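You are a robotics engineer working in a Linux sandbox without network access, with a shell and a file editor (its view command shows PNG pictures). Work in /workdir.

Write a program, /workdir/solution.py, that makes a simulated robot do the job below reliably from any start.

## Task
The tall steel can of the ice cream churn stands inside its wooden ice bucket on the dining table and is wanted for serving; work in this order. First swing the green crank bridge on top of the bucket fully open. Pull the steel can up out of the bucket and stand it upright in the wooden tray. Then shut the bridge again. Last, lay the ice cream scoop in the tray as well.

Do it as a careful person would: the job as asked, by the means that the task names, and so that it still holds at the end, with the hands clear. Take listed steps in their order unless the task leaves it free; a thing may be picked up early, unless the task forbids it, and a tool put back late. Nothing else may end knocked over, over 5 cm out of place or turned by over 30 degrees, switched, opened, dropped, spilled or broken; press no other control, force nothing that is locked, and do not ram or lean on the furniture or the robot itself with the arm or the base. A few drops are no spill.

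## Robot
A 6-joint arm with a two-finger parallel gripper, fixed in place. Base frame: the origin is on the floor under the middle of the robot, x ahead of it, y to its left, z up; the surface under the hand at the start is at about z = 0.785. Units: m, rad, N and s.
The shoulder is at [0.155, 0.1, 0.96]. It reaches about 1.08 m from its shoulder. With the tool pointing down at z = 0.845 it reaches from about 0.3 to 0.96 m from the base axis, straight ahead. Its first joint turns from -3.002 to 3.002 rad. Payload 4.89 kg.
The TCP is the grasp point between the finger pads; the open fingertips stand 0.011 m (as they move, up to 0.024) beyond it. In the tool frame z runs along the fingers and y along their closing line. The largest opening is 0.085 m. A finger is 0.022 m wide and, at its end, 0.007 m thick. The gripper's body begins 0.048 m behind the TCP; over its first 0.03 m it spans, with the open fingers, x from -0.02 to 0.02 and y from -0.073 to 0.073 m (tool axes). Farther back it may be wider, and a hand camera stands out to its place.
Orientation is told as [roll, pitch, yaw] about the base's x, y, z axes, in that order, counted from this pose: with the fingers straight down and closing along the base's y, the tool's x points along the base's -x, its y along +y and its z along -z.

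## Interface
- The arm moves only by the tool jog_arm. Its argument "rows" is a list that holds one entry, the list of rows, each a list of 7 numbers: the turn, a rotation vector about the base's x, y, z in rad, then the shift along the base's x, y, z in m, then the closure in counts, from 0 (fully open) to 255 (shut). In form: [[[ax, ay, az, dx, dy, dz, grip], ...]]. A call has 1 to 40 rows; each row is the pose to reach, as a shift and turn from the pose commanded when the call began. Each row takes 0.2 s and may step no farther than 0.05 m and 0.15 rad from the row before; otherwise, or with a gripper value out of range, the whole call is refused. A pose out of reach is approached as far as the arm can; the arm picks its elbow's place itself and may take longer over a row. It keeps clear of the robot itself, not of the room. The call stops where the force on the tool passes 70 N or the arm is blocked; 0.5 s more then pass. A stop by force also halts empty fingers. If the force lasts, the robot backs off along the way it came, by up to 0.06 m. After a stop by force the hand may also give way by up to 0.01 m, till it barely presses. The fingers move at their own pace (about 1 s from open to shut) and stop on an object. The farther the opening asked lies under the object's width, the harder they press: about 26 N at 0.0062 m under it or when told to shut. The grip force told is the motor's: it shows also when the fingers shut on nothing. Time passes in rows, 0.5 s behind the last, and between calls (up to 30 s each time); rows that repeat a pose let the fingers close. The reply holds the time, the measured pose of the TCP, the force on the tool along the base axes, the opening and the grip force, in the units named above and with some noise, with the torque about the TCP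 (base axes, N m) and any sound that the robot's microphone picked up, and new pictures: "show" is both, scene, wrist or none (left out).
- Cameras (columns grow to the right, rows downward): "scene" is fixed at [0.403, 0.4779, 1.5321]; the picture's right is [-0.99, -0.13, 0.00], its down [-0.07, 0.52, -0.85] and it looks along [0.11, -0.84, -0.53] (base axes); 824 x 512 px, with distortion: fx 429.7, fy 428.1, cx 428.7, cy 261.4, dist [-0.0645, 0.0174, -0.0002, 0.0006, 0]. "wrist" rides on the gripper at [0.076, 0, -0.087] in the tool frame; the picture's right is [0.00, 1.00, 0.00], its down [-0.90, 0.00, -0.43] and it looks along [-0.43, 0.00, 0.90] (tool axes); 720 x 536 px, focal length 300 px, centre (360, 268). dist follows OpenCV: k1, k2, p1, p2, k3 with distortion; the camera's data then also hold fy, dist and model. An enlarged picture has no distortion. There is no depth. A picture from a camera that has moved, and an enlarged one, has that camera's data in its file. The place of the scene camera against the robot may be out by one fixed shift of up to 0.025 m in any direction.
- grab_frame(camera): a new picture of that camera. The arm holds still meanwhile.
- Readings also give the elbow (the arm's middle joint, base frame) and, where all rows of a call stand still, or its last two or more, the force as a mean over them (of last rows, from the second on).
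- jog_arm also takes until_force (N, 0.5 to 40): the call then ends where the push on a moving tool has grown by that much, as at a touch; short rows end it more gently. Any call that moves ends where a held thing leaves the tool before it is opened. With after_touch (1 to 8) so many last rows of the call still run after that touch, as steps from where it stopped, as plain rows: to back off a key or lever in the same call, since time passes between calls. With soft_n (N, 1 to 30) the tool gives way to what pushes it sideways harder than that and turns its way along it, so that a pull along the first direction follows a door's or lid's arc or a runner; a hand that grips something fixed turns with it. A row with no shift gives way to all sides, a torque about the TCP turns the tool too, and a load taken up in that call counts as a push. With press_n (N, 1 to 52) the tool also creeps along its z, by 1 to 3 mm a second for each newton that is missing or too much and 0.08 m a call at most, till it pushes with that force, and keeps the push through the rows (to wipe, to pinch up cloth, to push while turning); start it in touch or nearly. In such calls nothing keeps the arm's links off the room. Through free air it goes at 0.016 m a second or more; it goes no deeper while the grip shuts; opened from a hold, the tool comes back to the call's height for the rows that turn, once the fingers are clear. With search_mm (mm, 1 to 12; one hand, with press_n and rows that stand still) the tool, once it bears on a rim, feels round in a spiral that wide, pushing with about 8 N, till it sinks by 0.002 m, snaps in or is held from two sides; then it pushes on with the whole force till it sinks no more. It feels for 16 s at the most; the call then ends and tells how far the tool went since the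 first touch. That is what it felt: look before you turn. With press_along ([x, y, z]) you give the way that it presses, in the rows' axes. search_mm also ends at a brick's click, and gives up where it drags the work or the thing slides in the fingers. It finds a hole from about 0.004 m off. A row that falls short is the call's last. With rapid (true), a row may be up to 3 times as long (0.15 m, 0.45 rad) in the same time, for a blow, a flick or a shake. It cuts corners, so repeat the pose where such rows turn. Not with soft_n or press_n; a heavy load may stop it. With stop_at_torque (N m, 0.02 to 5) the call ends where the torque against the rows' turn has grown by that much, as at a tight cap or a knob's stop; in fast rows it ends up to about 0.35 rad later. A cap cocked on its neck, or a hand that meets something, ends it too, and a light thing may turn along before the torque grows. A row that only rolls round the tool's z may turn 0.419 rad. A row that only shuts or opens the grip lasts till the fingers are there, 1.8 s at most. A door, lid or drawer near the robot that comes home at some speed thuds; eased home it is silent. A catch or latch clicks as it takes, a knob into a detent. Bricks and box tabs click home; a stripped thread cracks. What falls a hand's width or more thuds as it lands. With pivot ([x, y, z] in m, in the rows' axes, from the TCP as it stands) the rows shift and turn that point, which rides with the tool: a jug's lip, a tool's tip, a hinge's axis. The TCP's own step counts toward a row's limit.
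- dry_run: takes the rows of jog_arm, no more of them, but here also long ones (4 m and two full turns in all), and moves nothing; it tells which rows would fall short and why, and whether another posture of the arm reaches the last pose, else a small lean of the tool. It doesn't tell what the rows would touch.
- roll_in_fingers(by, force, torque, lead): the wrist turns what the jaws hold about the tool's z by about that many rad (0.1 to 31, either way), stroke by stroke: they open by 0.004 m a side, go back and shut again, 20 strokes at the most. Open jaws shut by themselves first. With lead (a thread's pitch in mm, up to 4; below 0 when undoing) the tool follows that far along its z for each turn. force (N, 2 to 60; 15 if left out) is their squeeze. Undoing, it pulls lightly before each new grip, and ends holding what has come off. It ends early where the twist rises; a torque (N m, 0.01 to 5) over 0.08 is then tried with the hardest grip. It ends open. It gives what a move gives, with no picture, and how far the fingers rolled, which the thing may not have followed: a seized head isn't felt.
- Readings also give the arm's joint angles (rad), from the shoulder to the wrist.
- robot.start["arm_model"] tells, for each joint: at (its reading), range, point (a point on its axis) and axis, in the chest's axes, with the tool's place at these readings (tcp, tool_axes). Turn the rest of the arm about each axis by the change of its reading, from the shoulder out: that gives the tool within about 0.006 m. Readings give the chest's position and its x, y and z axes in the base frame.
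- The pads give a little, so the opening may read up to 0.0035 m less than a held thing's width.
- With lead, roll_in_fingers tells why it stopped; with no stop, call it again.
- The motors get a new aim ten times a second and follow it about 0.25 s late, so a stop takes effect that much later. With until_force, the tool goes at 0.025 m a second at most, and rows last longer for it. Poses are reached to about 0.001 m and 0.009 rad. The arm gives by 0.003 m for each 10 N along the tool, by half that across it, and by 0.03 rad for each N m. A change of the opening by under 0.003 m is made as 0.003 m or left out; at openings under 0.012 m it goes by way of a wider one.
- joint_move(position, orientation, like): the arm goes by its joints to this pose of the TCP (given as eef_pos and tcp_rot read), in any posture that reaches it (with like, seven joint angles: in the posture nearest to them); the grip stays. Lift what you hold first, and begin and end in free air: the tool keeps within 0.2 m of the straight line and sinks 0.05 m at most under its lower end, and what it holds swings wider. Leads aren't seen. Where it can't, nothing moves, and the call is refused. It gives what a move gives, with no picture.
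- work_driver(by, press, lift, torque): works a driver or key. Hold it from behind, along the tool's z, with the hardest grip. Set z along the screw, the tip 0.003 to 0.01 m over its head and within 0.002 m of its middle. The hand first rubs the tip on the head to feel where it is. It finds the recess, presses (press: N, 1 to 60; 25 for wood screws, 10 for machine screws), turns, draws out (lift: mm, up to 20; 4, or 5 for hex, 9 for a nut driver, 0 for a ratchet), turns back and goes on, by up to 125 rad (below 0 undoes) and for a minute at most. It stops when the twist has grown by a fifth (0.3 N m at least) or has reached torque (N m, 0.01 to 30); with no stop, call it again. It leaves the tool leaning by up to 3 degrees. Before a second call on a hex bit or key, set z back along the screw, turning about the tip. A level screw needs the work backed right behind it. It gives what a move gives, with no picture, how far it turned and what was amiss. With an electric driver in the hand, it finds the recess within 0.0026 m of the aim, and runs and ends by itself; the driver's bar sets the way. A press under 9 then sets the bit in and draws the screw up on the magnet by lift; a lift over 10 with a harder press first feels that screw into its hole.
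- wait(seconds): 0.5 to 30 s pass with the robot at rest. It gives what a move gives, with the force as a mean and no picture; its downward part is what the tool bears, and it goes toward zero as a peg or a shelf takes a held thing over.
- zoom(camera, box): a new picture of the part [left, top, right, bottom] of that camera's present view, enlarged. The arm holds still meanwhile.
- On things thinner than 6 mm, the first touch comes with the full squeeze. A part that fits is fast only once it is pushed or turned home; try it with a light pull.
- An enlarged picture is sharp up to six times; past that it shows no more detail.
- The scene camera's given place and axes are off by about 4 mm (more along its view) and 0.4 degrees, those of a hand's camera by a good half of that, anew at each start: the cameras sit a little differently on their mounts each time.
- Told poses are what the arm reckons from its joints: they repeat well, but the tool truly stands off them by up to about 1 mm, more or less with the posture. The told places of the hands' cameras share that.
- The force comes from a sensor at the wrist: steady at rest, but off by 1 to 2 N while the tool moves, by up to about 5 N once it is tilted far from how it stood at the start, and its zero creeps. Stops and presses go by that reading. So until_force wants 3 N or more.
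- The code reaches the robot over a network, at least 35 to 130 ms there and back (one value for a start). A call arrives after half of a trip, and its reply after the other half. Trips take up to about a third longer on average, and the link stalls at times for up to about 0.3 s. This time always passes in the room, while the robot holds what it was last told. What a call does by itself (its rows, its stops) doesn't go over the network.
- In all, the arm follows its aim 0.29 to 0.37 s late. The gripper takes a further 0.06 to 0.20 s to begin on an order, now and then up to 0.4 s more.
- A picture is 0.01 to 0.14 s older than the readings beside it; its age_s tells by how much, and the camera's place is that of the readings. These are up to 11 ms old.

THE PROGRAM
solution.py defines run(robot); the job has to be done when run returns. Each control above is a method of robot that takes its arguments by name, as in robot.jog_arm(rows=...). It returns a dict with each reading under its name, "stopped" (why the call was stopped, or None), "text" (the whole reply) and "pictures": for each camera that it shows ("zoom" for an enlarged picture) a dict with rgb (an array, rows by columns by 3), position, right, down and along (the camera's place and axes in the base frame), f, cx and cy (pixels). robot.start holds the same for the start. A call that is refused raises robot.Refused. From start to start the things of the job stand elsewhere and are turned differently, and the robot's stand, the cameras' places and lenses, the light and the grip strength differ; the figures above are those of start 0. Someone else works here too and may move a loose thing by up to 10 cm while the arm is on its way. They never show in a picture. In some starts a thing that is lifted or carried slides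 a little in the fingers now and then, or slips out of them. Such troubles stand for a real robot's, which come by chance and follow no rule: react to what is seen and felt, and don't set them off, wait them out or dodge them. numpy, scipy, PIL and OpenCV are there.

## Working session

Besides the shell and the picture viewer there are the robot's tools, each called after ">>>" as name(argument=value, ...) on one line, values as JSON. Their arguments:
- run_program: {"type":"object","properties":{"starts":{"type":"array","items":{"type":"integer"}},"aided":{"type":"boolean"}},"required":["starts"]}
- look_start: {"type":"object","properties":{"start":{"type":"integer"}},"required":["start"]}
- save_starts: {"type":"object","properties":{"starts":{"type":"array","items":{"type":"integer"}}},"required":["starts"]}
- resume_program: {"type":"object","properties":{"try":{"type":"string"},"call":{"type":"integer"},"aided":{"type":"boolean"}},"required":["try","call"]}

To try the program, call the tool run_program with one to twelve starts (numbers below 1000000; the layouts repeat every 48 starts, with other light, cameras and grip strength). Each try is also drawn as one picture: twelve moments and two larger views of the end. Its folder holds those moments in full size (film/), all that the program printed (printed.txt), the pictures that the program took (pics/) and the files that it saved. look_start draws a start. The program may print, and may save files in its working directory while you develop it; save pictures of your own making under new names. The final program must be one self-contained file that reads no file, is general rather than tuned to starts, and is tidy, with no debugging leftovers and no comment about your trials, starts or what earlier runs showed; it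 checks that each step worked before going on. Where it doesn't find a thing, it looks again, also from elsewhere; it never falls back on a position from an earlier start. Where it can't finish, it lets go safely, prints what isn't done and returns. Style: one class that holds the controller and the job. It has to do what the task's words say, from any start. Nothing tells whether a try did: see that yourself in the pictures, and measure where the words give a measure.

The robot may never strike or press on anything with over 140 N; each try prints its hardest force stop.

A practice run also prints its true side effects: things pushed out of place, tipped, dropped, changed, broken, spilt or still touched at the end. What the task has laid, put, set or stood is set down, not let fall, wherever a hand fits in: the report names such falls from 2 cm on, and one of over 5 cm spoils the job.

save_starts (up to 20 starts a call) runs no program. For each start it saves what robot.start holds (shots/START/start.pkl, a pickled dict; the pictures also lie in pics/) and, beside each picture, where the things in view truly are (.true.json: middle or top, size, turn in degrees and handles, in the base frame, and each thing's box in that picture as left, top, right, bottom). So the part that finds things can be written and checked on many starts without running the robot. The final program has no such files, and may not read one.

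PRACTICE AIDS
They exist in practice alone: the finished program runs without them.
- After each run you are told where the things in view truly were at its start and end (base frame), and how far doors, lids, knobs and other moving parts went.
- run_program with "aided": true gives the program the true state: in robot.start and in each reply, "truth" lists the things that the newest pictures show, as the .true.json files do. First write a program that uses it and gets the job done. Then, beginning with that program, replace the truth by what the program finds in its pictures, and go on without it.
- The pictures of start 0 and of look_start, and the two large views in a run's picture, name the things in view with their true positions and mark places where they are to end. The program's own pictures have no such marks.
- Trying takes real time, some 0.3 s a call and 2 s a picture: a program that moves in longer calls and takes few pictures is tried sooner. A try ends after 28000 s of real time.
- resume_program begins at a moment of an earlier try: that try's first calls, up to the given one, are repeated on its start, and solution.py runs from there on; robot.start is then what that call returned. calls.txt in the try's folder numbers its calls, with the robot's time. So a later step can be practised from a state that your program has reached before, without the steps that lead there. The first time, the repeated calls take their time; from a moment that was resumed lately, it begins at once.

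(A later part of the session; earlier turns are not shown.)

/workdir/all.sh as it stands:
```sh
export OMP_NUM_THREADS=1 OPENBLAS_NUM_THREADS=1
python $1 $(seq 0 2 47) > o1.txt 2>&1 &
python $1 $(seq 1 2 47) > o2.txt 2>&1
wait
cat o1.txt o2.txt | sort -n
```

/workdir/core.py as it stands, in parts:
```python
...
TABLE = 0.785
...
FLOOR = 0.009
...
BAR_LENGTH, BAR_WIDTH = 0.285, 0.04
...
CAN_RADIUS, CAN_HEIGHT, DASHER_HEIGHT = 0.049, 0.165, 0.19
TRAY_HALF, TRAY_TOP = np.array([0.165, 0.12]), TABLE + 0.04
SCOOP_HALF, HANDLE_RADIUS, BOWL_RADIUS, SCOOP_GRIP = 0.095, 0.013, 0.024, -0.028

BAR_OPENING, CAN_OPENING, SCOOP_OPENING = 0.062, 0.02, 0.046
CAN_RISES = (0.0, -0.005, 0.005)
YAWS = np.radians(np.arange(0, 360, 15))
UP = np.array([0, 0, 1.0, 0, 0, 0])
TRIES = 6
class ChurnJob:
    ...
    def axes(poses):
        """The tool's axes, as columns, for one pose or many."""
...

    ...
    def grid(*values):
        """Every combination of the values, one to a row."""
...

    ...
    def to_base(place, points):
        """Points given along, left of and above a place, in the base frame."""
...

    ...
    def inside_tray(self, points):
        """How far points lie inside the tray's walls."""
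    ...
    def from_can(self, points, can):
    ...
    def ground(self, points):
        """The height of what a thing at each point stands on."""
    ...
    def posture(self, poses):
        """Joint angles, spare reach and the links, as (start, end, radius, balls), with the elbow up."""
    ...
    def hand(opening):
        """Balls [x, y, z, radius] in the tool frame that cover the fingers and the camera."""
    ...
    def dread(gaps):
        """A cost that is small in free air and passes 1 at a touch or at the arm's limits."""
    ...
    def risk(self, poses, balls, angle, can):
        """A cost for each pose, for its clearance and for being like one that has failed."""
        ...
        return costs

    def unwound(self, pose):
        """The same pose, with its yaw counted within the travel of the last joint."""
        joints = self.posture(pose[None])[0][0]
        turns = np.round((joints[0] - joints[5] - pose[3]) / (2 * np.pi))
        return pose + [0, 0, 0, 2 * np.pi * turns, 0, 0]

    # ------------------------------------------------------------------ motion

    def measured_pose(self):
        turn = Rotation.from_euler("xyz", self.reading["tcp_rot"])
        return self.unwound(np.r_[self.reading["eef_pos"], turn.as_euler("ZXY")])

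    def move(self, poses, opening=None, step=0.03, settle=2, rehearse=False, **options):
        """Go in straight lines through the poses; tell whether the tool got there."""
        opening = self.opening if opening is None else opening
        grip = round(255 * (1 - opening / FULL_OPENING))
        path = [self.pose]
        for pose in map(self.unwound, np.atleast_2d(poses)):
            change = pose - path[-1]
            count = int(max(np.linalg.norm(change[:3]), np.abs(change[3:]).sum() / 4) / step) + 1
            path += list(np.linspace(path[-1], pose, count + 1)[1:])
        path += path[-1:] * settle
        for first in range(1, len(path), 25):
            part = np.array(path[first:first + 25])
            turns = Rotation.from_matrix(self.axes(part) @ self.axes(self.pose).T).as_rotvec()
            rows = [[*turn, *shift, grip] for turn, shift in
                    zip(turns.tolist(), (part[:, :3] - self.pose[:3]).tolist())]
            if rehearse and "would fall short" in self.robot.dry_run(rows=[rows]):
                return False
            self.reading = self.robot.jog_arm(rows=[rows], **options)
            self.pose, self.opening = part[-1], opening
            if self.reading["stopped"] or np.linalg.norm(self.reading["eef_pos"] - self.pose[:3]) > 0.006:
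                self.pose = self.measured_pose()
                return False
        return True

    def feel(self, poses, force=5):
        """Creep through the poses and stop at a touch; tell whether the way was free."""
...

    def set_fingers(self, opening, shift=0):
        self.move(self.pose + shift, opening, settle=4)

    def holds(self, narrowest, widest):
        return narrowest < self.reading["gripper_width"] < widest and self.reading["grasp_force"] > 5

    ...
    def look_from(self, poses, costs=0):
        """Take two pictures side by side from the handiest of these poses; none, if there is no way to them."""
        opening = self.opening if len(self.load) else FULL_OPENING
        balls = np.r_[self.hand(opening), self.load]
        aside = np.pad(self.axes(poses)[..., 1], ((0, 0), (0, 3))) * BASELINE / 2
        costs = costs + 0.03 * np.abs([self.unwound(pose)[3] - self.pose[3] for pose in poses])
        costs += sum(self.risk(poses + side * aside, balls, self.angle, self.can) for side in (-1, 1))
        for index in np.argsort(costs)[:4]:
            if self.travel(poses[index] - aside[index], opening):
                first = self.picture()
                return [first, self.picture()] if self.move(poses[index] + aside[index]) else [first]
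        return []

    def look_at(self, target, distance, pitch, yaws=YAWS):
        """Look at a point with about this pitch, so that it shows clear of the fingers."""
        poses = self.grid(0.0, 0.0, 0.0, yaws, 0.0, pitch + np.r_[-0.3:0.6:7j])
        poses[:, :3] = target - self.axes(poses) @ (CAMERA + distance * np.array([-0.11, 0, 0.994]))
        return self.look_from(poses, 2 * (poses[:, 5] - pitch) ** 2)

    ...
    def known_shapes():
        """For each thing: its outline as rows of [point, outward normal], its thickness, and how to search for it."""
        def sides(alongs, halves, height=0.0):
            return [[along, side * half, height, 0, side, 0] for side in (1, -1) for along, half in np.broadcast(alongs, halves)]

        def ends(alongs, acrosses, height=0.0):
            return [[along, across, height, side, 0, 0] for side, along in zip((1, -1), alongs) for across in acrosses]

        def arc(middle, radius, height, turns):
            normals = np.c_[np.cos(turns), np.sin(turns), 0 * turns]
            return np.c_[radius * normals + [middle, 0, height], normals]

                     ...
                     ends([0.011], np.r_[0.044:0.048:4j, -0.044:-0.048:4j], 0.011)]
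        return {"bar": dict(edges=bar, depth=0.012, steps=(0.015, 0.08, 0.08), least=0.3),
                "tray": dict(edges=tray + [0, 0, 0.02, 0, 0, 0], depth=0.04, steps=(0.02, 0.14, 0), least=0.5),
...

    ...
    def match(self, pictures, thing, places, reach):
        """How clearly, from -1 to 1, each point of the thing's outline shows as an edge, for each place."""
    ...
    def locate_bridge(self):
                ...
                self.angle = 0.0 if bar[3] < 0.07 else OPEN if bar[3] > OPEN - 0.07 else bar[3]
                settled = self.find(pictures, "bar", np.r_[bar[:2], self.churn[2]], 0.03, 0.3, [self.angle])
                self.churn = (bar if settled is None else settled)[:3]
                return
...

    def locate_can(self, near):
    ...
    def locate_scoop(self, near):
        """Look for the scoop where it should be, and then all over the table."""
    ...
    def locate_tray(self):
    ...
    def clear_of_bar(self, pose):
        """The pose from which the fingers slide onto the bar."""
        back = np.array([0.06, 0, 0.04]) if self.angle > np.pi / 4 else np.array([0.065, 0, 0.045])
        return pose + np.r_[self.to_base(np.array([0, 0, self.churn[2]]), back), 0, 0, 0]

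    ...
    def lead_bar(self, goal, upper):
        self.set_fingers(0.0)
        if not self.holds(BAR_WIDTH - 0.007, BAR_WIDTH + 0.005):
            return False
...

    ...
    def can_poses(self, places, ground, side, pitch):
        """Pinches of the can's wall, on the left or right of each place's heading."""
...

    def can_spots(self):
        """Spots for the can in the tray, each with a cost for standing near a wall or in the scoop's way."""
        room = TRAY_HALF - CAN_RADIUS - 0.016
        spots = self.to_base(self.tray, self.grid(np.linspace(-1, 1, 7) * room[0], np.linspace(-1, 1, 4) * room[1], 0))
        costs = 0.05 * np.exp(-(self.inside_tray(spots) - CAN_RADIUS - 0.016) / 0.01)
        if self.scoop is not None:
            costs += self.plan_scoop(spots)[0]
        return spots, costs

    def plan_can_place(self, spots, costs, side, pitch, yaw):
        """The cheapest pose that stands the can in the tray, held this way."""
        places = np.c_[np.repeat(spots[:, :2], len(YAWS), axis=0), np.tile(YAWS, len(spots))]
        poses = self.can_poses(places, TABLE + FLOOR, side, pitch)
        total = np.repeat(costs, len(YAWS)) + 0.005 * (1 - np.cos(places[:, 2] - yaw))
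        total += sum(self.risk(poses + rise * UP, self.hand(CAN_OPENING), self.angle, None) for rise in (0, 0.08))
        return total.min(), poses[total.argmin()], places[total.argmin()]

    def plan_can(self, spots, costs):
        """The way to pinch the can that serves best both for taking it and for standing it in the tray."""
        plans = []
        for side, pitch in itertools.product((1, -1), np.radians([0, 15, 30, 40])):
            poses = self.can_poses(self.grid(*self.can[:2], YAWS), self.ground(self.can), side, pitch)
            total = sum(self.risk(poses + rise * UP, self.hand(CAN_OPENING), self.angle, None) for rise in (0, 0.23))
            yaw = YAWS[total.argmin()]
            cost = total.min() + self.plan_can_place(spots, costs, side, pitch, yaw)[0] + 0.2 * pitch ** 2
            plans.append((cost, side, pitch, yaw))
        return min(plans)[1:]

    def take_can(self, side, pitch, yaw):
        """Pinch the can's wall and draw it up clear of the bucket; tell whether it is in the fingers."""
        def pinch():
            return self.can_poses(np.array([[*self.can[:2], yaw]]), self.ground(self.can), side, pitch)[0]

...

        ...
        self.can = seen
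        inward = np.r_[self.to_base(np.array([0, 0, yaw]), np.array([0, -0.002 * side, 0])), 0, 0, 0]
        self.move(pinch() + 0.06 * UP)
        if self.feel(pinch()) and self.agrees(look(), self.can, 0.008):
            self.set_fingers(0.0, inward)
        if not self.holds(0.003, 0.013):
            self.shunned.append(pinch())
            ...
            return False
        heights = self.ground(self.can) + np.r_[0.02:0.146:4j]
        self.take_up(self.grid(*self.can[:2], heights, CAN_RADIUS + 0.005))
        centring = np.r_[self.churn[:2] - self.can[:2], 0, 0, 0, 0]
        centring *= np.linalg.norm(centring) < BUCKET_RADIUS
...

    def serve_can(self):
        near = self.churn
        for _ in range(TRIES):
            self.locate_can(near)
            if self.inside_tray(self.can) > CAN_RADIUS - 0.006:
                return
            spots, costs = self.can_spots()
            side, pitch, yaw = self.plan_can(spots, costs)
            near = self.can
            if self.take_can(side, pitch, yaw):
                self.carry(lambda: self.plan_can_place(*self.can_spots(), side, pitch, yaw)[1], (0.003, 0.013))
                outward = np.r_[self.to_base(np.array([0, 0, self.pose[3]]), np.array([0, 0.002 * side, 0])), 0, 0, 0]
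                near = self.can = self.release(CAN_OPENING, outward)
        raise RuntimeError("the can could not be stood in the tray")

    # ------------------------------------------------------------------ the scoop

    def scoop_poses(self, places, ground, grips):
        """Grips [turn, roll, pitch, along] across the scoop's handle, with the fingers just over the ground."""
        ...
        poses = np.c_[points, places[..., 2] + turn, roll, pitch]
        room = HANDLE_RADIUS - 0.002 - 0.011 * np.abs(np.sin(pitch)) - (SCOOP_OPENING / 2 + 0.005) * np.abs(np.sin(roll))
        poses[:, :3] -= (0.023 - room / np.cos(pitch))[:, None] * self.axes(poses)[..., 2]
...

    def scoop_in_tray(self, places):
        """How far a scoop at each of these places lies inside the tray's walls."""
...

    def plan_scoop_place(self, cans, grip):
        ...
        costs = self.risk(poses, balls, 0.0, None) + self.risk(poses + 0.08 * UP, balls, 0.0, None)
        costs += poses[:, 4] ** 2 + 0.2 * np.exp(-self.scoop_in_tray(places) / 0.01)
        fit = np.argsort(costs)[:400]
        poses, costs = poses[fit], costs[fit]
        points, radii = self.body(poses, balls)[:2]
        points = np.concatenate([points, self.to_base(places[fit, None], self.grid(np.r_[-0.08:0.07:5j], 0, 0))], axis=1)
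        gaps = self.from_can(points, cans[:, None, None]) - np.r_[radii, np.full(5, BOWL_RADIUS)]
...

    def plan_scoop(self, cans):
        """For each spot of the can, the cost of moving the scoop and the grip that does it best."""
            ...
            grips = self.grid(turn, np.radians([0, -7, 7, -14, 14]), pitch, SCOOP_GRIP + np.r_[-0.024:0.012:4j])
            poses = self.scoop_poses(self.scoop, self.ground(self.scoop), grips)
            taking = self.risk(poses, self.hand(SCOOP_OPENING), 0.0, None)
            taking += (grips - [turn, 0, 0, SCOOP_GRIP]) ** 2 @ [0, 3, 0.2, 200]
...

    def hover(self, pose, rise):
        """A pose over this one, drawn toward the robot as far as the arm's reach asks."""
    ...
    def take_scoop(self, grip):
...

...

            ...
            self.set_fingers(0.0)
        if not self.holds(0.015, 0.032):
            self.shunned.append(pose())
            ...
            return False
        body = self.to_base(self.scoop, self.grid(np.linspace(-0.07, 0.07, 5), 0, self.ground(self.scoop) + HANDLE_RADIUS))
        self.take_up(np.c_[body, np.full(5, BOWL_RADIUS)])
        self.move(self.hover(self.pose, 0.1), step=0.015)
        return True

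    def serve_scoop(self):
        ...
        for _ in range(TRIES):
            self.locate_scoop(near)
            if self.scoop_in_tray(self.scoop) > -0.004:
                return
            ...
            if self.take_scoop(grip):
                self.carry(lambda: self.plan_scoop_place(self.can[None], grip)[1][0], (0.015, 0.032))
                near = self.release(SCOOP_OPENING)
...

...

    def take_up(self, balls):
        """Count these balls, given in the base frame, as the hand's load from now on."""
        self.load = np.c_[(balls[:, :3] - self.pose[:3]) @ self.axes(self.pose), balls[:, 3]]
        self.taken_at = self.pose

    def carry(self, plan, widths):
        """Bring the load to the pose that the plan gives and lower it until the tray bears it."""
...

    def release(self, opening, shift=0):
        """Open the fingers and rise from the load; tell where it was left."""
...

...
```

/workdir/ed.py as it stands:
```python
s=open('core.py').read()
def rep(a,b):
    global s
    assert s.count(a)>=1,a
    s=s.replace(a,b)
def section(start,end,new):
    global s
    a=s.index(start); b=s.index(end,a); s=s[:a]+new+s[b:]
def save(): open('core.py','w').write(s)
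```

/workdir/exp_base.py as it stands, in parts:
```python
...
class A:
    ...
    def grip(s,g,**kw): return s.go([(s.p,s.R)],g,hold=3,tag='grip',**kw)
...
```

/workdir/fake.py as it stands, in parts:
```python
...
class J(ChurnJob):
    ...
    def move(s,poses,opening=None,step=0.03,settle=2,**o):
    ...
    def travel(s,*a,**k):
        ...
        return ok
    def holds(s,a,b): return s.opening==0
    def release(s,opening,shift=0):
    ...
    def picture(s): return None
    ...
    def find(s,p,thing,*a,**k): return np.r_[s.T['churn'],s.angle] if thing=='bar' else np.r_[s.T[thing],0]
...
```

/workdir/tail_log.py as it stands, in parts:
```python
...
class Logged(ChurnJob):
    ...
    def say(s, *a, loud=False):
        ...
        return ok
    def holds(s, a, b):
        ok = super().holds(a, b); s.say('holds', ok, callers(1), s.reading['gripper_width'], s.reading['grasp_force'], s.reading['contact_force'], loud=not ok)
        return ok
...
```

>>> resume_program(try="017_start40", call=109, aided=true)

```text
start 40: the program ran to its end; ended at 452 s after 107 calls; force stops 0; side effects: none; picture: runs/018_start40/film.png
truly, at the start (base frame, m): churn bridge middle [0.551, 0.34, 0.998], turned to -0.0 degrees (shut 0.0, open 105.0); churn can middle [0.552, 0.339, 0.876], turned -135.0 degrees; wooden tray top [0.948, 0.453, 0.794], turned -135.0 degrees; ice cream scoop middle [0.681, 0.585, 0.798], turned -76.0 degrees; churn crank middle [0.512, 0.379, 1.076], turned to 0.0 degrees (shut 0.0, open 360.0)
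truly, at the end (base frame, m): churn bridge middle [0.523, 0.355, 0.998], turned to -0.0 degrees (shut 0.0, open 105.0); churn can middle [0.93, 0.514, 0.876], turned -149.0 degrees; wooden tray top [0.948, 0.453, 0.794], turned -135.0 degrees; ice cream scoop middle [0.684, 0.591, 0.798], turned -79.0 degrees; churn dasher middle [0.93, 0.514, 0.867], turned to -0.1 degrees (shut 0.0, open 360.0); ice cream churn middle [0.528, 0.351, 0.885], turned -133.0 degrees; clay water jug middle [0.353, 0.594, 0.87], turned -45.0 degrees; wooden tray middle [0.948, 0.453, 0.805], turned -135.0 degrees; drinking glass middle [0.651, 0.976, 0.83], turned 80.0 degrees; churn crank middle [0.489, 0.398, 1.076], turned to 8.6 degrees (shut 0.0, open 360.0)
truly, parts that move: churn bridge turns from 0 (shut) to 105 (open) degrees: -0 at the start, -0 to 105 on the way, -0 at the end; churn crank turns from 0 (shut) to 360 (open) degrees: 0 at the start, 0 to 10.7 on the way, 8.6 at the end; churn dasher turns from 0 (shut) to 360 (open) degrees: 0 at the start, -0.1 to 0.1 on the way, -0.1 at the end
.0 stopped in row 4: the held thing left the tool; the commanded pose is now the measured one
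(-14, 15, -0.01, 0) feel True 0.0005 [0.1, 0.6, -0.3] closed 0.0241 [-0.3, 0.2, 3.3] lift False 0.0 [0.0, 0.7, -0.5] z 0.798 tilt 13
(0, 15, -0.01, 0) feel True 0.0035 [0.6, 0.0, -0.1] closed 0.0249 [0.2, 0.0, -0.6] lift True 0.0249 [0.1, 0.2, -1.3] z 0.835 tilt 1
(-14, 15, -0.028, 0) feel True 0.0003 [-0.1, 0.4, -0.3] closed 0.0275 [-0.4, 0.4, -0.4] lift True 0.0275 [-0.3, 0.4, -1.1] z 0.838 tilt 1
(-7, 15, -0.016, 0) feel True 0.0002 [0.1, 0.2, 0.0] closed 0.0264 [0.1, 0.4, 0.3] lift True 0.0264 [0.1, 0.4, -1.1] z 0.837 tilt 1
(0, 0, -0.028, 0) feel True 0.0018 [-0.1, 0.0, 0.0] closed 0.0264 [-0.1, 1.0, 0.5] lift True 0.0264 [-0.6, 0.6, -1.6] z 0.837 tilt 2
(0, 0, -0.028, 0.005) feel True -0.0001 [-0.4, 0.1, -0.2] closed 0.0267 [-0.5, 0.2, -0.1] lift True 0.0267 [-0.4, 0.6, -2.1] z 0.838 tilt 0
(0, 0, -0.045, 0) feel True 0.0033 [-0.3, 0.6, -0.6] closed 0.0267 [-0.6, 0.7, -0.3] lift True 0.0267 [-0.7, 0.9, -1.6] z 0.836 tilt 2
  395 stop ['feel', 'run', '<module>'] err [0.004 0.003 0.049] [0.7, 0.2, -0.5] 0.0461 stopped in row 5: the arm was blocked (forearm on something outside); the commanded pose is now the measured one
(0, 30, -0.028, 0) feel False 0.0486 [0.7, 0.2, -0.5] closed 0.0 [0.7, 0.3, -0.4] lift True 0.0 [1.1, 0.2, -0.6] z 0.798 tilt 0
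  414 stop ['run', '<module>', '_run_code'] err [ 0.009 -0.006  0.024] [-2.0, 0.2, 0.1] 0.0464 stopped in row 10: the arm was blocked (forearm on something outside); the commanded pose is now the measured one
  417 stop ['feel', 'run', '<module>'] err [ 0.013 -0.01   0.068] [-1.3, 0.4, -1.0] 0.0464 stopped in row 5: the arm was blocked (forearm on something outside); the commanded pose is now the measured one
  421 stop ['run', '<module>', '_run_code'] err [-0.001 -0.001 -0.014] [-1.3, 1.0, -0.7] 0.0 ['row 3 (row 3: joint 3 at its end (1 is at the shoulder); short by 0.014 m and 0.0 rad)']
(0, -30, -0.028, 0) feel False 0.0681 [-1.3, 0.4, -1.0] closed 0.0 [-1.3, 0.4, -1.0] lift False 0.0 [-1.1, 0.9, -0.7] z 0.798 tilt 0
  436 stop ['feel', 'run', '<module>'] err [0.002 0.001 0.014] [0.0, 0.3, -0.6] 0.0464 []
  438 stop ['set_fingers', 'run', '<module>'] err [-0.001  0.     0.004] [0.1, 0.6, -0.5] 0.0 stopped in row 3: the held thing left the tool; the commanded pose is now the measured one
(14, 0, -0.034, 0) feel False 0.0137 [0.0, 0.3, -0.6] closed 0.0 [0.1, 0.6, -0.5] lift True 0.0 [-0.2, 1.0, -0.6] z 0.798 tilt 12
```

```bash
cd /workdir && python - <<'E'
from ed import *
section('    def unwound(self','    # ------------------------------------------------------------------ motion','''    def unwound(self, poses):
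        """The same pose or poses, with the yaw counted within the travel of the last joint."""
        joints = self.posture(np.atleast_2d(poses))[0]
        turns = np.round((joints[:, 0] - joints[:, 5] - poses[..., 3]) / (2 * np.pi))
        return poses + np.outer(turns, [0, 0, 0, 2 * np.pi, 0, 0]).reshape(poses.shape)

    def twist(self, poses, start):
        """How far the hand has to turn from the start to each pose."""
        return np.abs(self.unwound(poses)[:, 3] - self.unwound(start)[3])

''')
rep('for pose in map(self.unwound, np.atleast_2d(poses)):','for pose in self.unwound(np.atleast_2d(poses)):')
rep('costs = costs + 0.03 * np.abs([self.unwound(pose)[3] - self.pose[3] for pose in poses])','costs = costs + 0.03 * self.twist(poses, self.pose)')
rep('''        poses = self.grid(0.0, 0.0, 0.0, yaws, 0.0, pitch + np.r_[-0.3:0.6:7j])
''','''        pitches = self.pose[5] if len(self.load) else pitch + np.r_[-0.3:0.6:7j]
        poses = self.grid(0.0, 0.0, 0.0, yaws, 0.0, pitches)
''')
rep('steps=(0.015, 0.08, 0.08), least=0.3)','steps=(0.015, 0.08, 0.08), least=0.27)')
rep('''                settled = self.find(pictures, "bar", np.r_[bar[:2], self.churn[2]], 0.03, 0.3, [self.angle])
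''','''                turn = 0.3 if self.angle < np.pi / 4 else 0.0
                settled = self.find(pictures, "bar", np.r_[bar[:2], self.churn[2]], 0.03, turn, [self.angle])
''')
rep('np.array([0.06, 0, 0.04]) if','np.array([0.105, 0, 0.04]) if')
rep('''BAR_OPENING, CAN_OPENING, SCOOP_OPENING = 0.062, 0.02, 0.046
''','''BAR_OPENING, CAN_OPENING, SCOOP_OPENING = 0.062, 0.02, 0.046
BAR_HELD, CAN_HELD, SCOOP_HELD = (0.033, 0.045), (0.0015, 0.013), (0.012, 0.032)
''')
rep('self.holds(BAR_WIDTH - 0.007, BAR_WIDTH + 0.005)','self.holds(BAR_HELD)')
rep('self.holds(0.003, 0.013)','self.holds(CAN_HELD)')
rep('self.holds(0.015, 0.032)','self.holds(SCOOP_HELD)')
rep('''    def holds(self, narrowest, widest):
        return narrowest < self.reading["gripper_width"] < widest and''','''    def holds(self, widths):
        return widths[0] < self.reading["gripper_width"] < widths[1] and''')
section('    def can_spots(self','    def take_can(self','''    def can_spots(self):
        """Spots for the can in the tray, each with a cost for standing near a wall, on the scoop or in its way."""
        room = TRAY_HALF - CAN_RADIUS - 0.016
        spots = self.to_base(self.tray, self.grid(np.linspace(-1, 1, 7) * room[0], np.linspace(-1, 1, 4) * room[1], 0))
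        costs = 0.05 * np.exp(-(self.inside_tray(spots) - CAN_RADIUS - 0.016) / 0.01)
        if self.scoop is not None:
            costs += self.dread(self.from_can(self.scoop_spine(self.scoop), spots[:, None]) - BOWL_RADIUS)
            costs += self.plan_scoop(spots)[0]
        return spots, costs

    def plan_can_place(self, spots, costs, side, start):
        """The cost and the pose of the best way to stand the can in the tray, held as in the start pose."""
        places = np.c_[np.repeat(spots[:, :2], len(YAWS), axis=0), np.tile(YAWS, len(spots))]
        poses = self.can_poses(places, TABLE + FLOOR, side, start[5])
        total = np.repeat(costs, len(YAWS)) + 0.01 * self.twist(poses, start)
        total += sum(self.risk(poses + rise * UP, self.hand(CAN_OPENING), self.angle, None) for rise in (0, 0.08))
        return total.min(), poses[total.argmin()]

    def plan_can(self):
        """The side, pitch and yaw of the pinch that serves best both for taking the can and for setting it down."""
        spots, costs = self.can_spots()
        plans = []
        for side, pitch in itertools.product((1, -1), np.radians([0, 15, 30, 40])):
            poses = self.can_poses(self.grid(*self.can[:2], YAWS), self.ground(self.can), side, pitch)
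            taking = sum(self.risk(poses + rise * UP, self.hand(CAN_OPENING), self.angle, None) for rise in (0, 0.23))
            for index in np.argsort(taking)[:3]:
                cost = taking[index] + self.plan_can_place(spots, costs, side, poses[index])[0] + 0.2 * pitch ** 2
                plans.append((cost, side, pitch, YAWS[index]))
        return min(plans)[1:]

''')
section('    def serve_can(self','    # ------------------------------------------------------------------ the scoop','''    def serve_can(self):
        near = self.churn if self.can is None else self.can
        for _ in range(TRIES):
            self.locate_tray()
            self.locate_can(near)
            if self.inside_tray(self.can) > CAN_RADIUS - 0.008:
                return
            side, pitch, yaw = self.plan_can()
            near = self.can
            if self.take_can(side, pitch, yaw):
                self.carry(lambda: self.plan_can_place(*self.can_spots(), side, self.taken_at)[1], CAN_HELD)
                near = self.can = self.release(CAN_OPENING, self.sideways(0.002 * side))
        raise RuntimeError("the can could not be stood in the tray")

''')
rep('''        inward = np.r_[self.to_base(np.array([0, 0, yaw]), np.array([0, -0.002 * side, 0])), 0, 0, 0]
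''','')
rep('self.set_fingers(0.0, inward)','self.set_fingers(0.0, self.sideways(-0.002 * side))')
rep('''    def set_fingers(self''','''    def sideways(self, distance):
        """A shift of the pose along the fingers' closing line."""
        return np.r_[distance * self.axes(self.pose)[:, 1], 0, 0, 0]

    def set_fingers(self''')
rep('''    def scoop_in_tray(self''','''    def scoop_spine(self, places):
        """Points along a scoop that lies at each of these places."""
        return self.to_base(places[..., None, :], self.grid(np.r_[-0.075:0.07:5j], 0, TABLE + HANDLE_RADIUS))

    def scoop_in_tray(self''')
rep('''self.to_base(places[fit, None], self.grid(np.r_[-0.08:0.07:5j], 0, 0))]''','''self.scoop_spine(places[fit])]''')
rep('''        body = self.to_base(self.scoop, self.grid(np.linspace(-0.07, 0.07, 5), 0, self.ground(self.scoop) + HANDLE_RADIUS))
        self.take_up(np.c_[body, np.full(5, BOWL_RADIUS)])
''','''        self.take_up(self.scoop_spine(self.scoop), BOWL_RADIUS)
''')
rep('''        heights = self.ground(self.can) + np.r_[0.02:0.146:4j]
        self.take_up(self.grid(*self.can[:2], heights, CAN_RADIUS + 0.005))
''','''        self.take_up(self.grid(*self.can[:2], self.ground(self.can) + np.r_[0.02:0.146:4j]), CAN_RADIUS + 0.005)
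''')
rep('''    def take_up(self, balls):
        """Count these balls, given in the base frame, as the hand's load from now on."""
        self.load = np.c_[(balls[:, :3] - self.pose[:3]) @ self.axes(self.pose), balls[:, 3]]
''','''    def take_up(self, centres, radius):
        """Count balls round these points of the base frame as the hand's load from now on."""
        self.load = np.c_[(centres - self.pose[:3]) @ self.axes(self.pose), np.full(len(centres), radius)]
''')
rep('''        costs += poses[:, 4] ** 2 + 0.2 * np.exp(-self.scoop_in_tray(places) / 0.01)
''','''        costs += poses[:, 4] ** 2 + 0.2 * np.exp(-self.scoop_in_tray(places) / 0.01)
        costs += 0.005 * self.twist(poses, self.scoop_poses(self.scoop, TABLE, grip[None])[0])
''')
rep('''            poses = self.scoop_poses(self.scoop, self.ground(self.scoop), grips)
            taking''','''            grips[:, 3] -= 0.05 * np.abs(grips[:, 1])
            poses = self.scoop_poses(self.scoop, self.ground(self.scoop), grips)
            taking''')
rep('room = HANDLE_RADIUS - 0.002 -','room = HANDLE_RADIUS - 0.0015 -')
rep('''            self.locate_scoop(near)
            if self.scoop_in_tray(self.scoop) > -0.004:''','''            self.serve_can()
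            self.locate_scoop(near)
            if self.scoop_in_tray(self.scoop) > -0.008:''')
rep("[1][0], (0.015, 0.032))","[1][0], SCOOP_HELD)")
section('    def carry(self','    def release(self','''    def tray_in_place(self):
        """Tell whether the edges of the tray that are in sight lie where they were."""
        return np.nansum(self.match([self.picture()], "tray", self.tray[None], 0.012) - 0.62) >= 0

    def carry(self, plan, widths):
        """Bring the load to the pose that the plan gives and lower it until the tray bears it."""
        looked_again = False
        for _ in range(TRIES):
            if not self.holds(widths):
                self.shunned.append(self.taken_at)
                return
            pose = plan()
            if not self.travel(self.hover(pose, 0.08), 0.0, step=0.02):
                continue
            in_place = looked_again or self.tray_in_place()
            if in_place:
                self.move(pose + 0.05 * UP, step=0.015)
                self.feel(pose - 0.012 * UP, force=4)
                in_place = looked_again or self.tray_in_place()
                if in_place and self.pose[2] < pose[2] + 0.022:
                    return
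                self.shunned.append(pose)
                self.move(self.hover(pose, 0.08), step=0.015)
            if not in_place:
                self.locate_tray()
                looked_again = True
        raise RuntimeError("there is no room to set the load down in the tray")

''')
save()
s=open('tail_log.py').read()
s=s.replace("def holds(s, a, b):\n        ok = super().holds(a, b)","def tray_in_place(s):\n        d = s.match([s.picture()], 'tray', s.tray[None], 0.012); ok = np.nansum(d - 0.62) >= 0\n        s.say('tray in place', ok, np.isfinite(d).sum(), '%.2f' % (np.nansum(d) / max(1, np.isfinite(d).sum())), loud=not ok); return ok\n    def holds(s, a):\n        ok = super().holds(a)")
open('tail_log.py','w').write(s)
s=open('fake.py').read()
s=s.replace("def holds(s,a,b): return s.opening==0","def holds(s,a): return s.opening==0\n    def tray_in_place(s): return True")
open('fake.py','w').write(s)
E
bash all.sh fake.py | cut -c1-260
```

```text
0 13s rows 610 can@[ 0.425 -0.182] pitch 15; scoop@[ 0.287 -0.198] 300 flip 0 rp [0. 0.] pickroll 0 along -0.028 | 
1 14s rows 626 can@[ 0.425 -0.182] pitch 15; scoop@[ 0.287 -0.198] 300 flip 0 rp [0. 0.] pickroll 0 along -0.028 | 
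2 13s rows 726 can@[ 0.393 -0.143] pitch 15; scoop@[ 0.308 -0.239] 330 flip 0 rp [ 11. -15.] pickroll 0 along -0.032 | 
3 12s rows 606 can@[ 0.425 -0.146] pitch 15; scoop@[ 0.285 -0.179] 315 flip 0 rp [11.  0.] pickroll 0 along -0.016 | 
4 13s rows 620 can@[ 0.425 -0.146] pitch 15; scoop@[ 0.286 -0.198] 315 flip 0 rp [0. 0.] pickroll 0 along -0.028 | 
5 12s rows 679 can@[ 0.393 -0.143] pitch 15; scoop@[ 0.265 -0.197] 255 flip 0 rp [ 4. 15.] pickroll -7 along -0.018 | 
6 14s rows 725 can@[ 0.393 -0.143] pitch 15; scoop@[ 0.308 -0.239] 330 flip 0 rp [ 11. -15.] pickroll 0 along -0.032 | 
7 14s rows 577 can@[ 0.425 -0.146] pitch 15; scoop@[ 0.287 -0.198] 300 flip 1 rp [0. 0.] pickroll 0 along -0.028 | 
8 14s rows 595 can@[ 0.425 -0.182] pitch 15; scoop@[ 0.287 -0.198] 300 flip 1 rp [0. 0.] pickroll 0 along -0.028 | 
9 14s rows 639 can@[ 0.425 -0.182] pitch 15; scoop@[ 0.287 -0.198] 300 flip 0 rp [0. 0.] pickroll 0 along -0.028 | 
10 14s rows 629 can@[ 0.425 -0.146] pitch 15; scoop@[ 0.286 -0.198] 315 flip 0 rp [0. 0.] pickroll 0 along -0.028 | 
11 13s rows 646 can@[ 0.358 -0.146] pitch 30; scoop@[ 0.263 -0.201] 105 flip 0 rp [-11.  15.] pickroll 0 along -0.024 | hand=0.006(travel/travel/look_at) arm=0.007(feel/carry/serve_can)
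12 12s rows 724 can@[ 0.393 -0.143] pitch 15; scoop@[ 0.288 -0.221] 135 flip 1 rp [ 11. -15.] pickroll 0 along -0.012 | 
13 13s rows 602 can@[ 0.425 -0.146] pitch 15; scoop@[ 0.286 -0.198] 315 flip 0 rp [0. 0.] pickroll 0 along -0.028 | 
14 13s rows 643 can@[ 0.425 -0.146] pitch 15; scoop@[ 0.286 -0.198] 315 flip 0 rp [0. 0.] pickroll 0 along -0.028 | 
15 13s rows 602 can@[ 0.425 -0.144] pitch 0; scoop@[ 0.287 -0.202] 75 flip 0 rp [ 0. 15.] pickroll 0 along -0.024 | 
16 14s rows 608 can@[ 0.425 -0.146] pitch 15; scoop@[ 0.31  -0.239] 345 flip 1 rp [ 0. 15.] pickroll 0 along -0.032 | 
17 14s rows 620 can@[ 0.425 -0.146] pitch 15; scoop@[ 0.287 -0.199] 255 flip 1 rp [-11. -15.] pickroll 0 along -0.024 | 
18 14s rows 640 can@[ 0.425 -0.144] pitch 0; scoop@[ 0.334 -0.239] 345 flip 0 rp [  4. -15.] pickroll -7 along -0.039 | 
19 13s rows 627 can@[ 0.425 -0.146] pitch 15; scoop@[ 0.287 -0.198] 300 flip 0 rp [7. 0.] pickroll 7 along -0.022 | 
20 14s rows 694 can@[ 0.393 -0.143] pitch 15; scoop@[ 0.285 -0.199] 315 flip 0 rp [11.  0.] pickroll 0 along -0.028 | 
21 14s rows 661 can@[ 0.393 -0.143] pitch 15; scoop@[ 0.264 -0.203] 90 flip 0 rp [ 0. 15.] pickroll 0 along -0.024 | 
22 15s rows 605 can@[ 0.425 -0.146] pitch 15; scoop@[ 0.287 -0.198] 300 flip 1 rp [0. 0.] pickroll 0 along -0.028 | 
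23 13s rows 700 can@[ 0.393 -0.143] pitch 15; scoop@[ 0.265 -0.198] 255 flip 1 rp [ -7. -15.] pickroll -7 along -0.018 | 
24 13s rows 593 can@[ 0.425 -0.146] pitch 15; scoop@[ 0.29  -0.178] 225 flip 0 rp [ 7. 30.] pickroll 7 along -0.012 | hand=0.013(travel/travel/carry/serve_scoop)
25 13s rows 601 can@[ 0.425 -0.146] pitch 15; scoop@[ 0.287 -0.198] 300 flip 0 rp [4. 0.] pickroll -7 along -0.022 | 
26 14s rows 603 can@[ 0.425 -0.144] pitch 0; scoop@[ 0.287 -0.202] 75 flip 0 rp [ 0. 15.] pickroll 0 along -0.024 | 
27 14s rows 639 can@[ 0.425 -0.144] pitch 0; scoop@[ 0.334 -0.239] 345 flip 0 rp [  0. -15.] pickroll 0 along -0.032 | 
28 14s rows 623 can@[ 0.425 -0.182] pitch 15; scoop@[ 0.287 -0.198] 300 flip 0 rp [0. 0.] pickroll 0 along -0.028 | 
29 13s rows 600 can@[ 0.425 -0.146] pitch 15; scoop@[ 0.286 -0.198] 315 flip 0 rp [0. 0.] pickroll 0 along -0.028 | 
30 14s rows 617 can@[ 0.425 -0.146] pitch 15; scoop@[ 0.31  -0.239] 345 flip 1 rp [ 0. 15.] pickroll 0 along -0.032 | 
31 12s rows 628 can@[ 0.425 -0.144] pitch 0; scoop@[ 0.335 -0.239] 345 flip 1 rp [-3. 15.] pickroll -14 along -0.034 | 
32 12s rows 601 can@[ 0.425 -0.146] pitch 15; scoop@[ 0.287 -0.198] 300 flip 0 rp [7. 0.] pickroll 7 along -0.022 | 
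33 14s rows 618 can@[ 0.425 -0.182] pitch 15; scoop@[ 0.287 -0.198] 300 flip 0 rp [0. 0.] pickroll 0 along -0.028 | 
34 12s rows 624 can@[ 0.325 -0.145] pitch 30; scoop@[ 0.31 -0.26] 0 flip 0 rp [ -4. -15.] pickroll 7 along -0.039 | hand=0.015(travel/travel/look_at)
35 12s rows 817 can@[ 0.425 -0.183] pitch 30; scoop@[ 0.291 -0.178] 225 flip 0 rp [ 4. 40.] pickroll -7 along -0.008 | 
36 13s rows 618 can@[ 0.425 -0.182] pitch 15; scoop@[ 0.287 -0.198] 300 flip 0 rp [3. 0.] pickroll 14 along -0.028 | 
37 13s rows 668 can@[ 0.427 -0.18 ] pitch 15; scoop@[ 0.287 -0.198] 300 flip 1 rp [0. 0.] pickroll 0 along -0.028 | 
38 14s rows 624 can@[ 0.425 -0.182] pitch 15; scoop@[ 0.287 -0.199] 255 flip 1 rp [-11. -15.] pickroll 0 along -0.024 | 
39 12s rows 625 can@[ 0.425 -0.182] pitch 15; scoop@[ 0.287 -0.198] 300 flip 0 rp [-3.  0.] pickroll -14 along -0.028 | arm=0.012(feel/take_scoop/serve_scoop)
40 13s rows 637 can@[ 0.392 -0.145] pitch 40; scoop@[ 0.318 -0.241] 165 flip 0 rp [-3. 30.] pickroll -14 along -0.016 | hand=0.011(travel/travel/look_at) arm=0.011(feel/take_can/serve_can) hand2=0.006(feel/take_can/serve_can)
41 11s rows 648 can@[ 0.392 -0.146] pitch 40; scoop@[ 0.265 -0.203] 105 flip 1 rp [  4. -15.] pickroll -7 along -0.042 | arm=0.011(feel/take_can/serve_can) hand2=0.006(feel/take_can/serve_can)
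42 13s rows 607 can@[ 0.425 -0.144] pitch 0; scoop@[ 0.265 -0.203] 105 flip 0 rp [ 4. 15.] pickroll -7 along -0.030 | 
43 13s rows 617 can@[ 0.425 -0.182] pitch 15; scoop@[ 0.289 -0.198] 240 flip 1 rp [ -7. -15.] pickroll -7 along -0.018 | 
44 13s rows 653 can@[ 0.427 -0.216] pitch 15; scoop@[ 0.264 -0.198] 255 flip 1 rp [ 4. 15.] pickroll -7 along -0.039 | 
45 14s rows 628 can@[ 0.425 -0.182] pitch 15; scoop@[ 0.287 -0.198] 300 flip 0 rp [0. 0.] pickroll 0 along -0.028 | 
46 13s rows 695 can@[ 0.394 -0.143] pitch 15; scoop@[ 0.308 -0.239] 330 flip 1 rp [-11.  15.] pickroll 0 along -0.032 | 
47 13s rows 598 can@[ 0.425 -0.146] pitch 15; scoop@[ 0.287 -0.198] 300 flip 0 rp [4. 0.] pickroll -7 along -0.022 | 
```

```bash
cd /workdir && cat core.py tail_log.py > solution.py && python -c "import solution"
```

```text
(no output)
```

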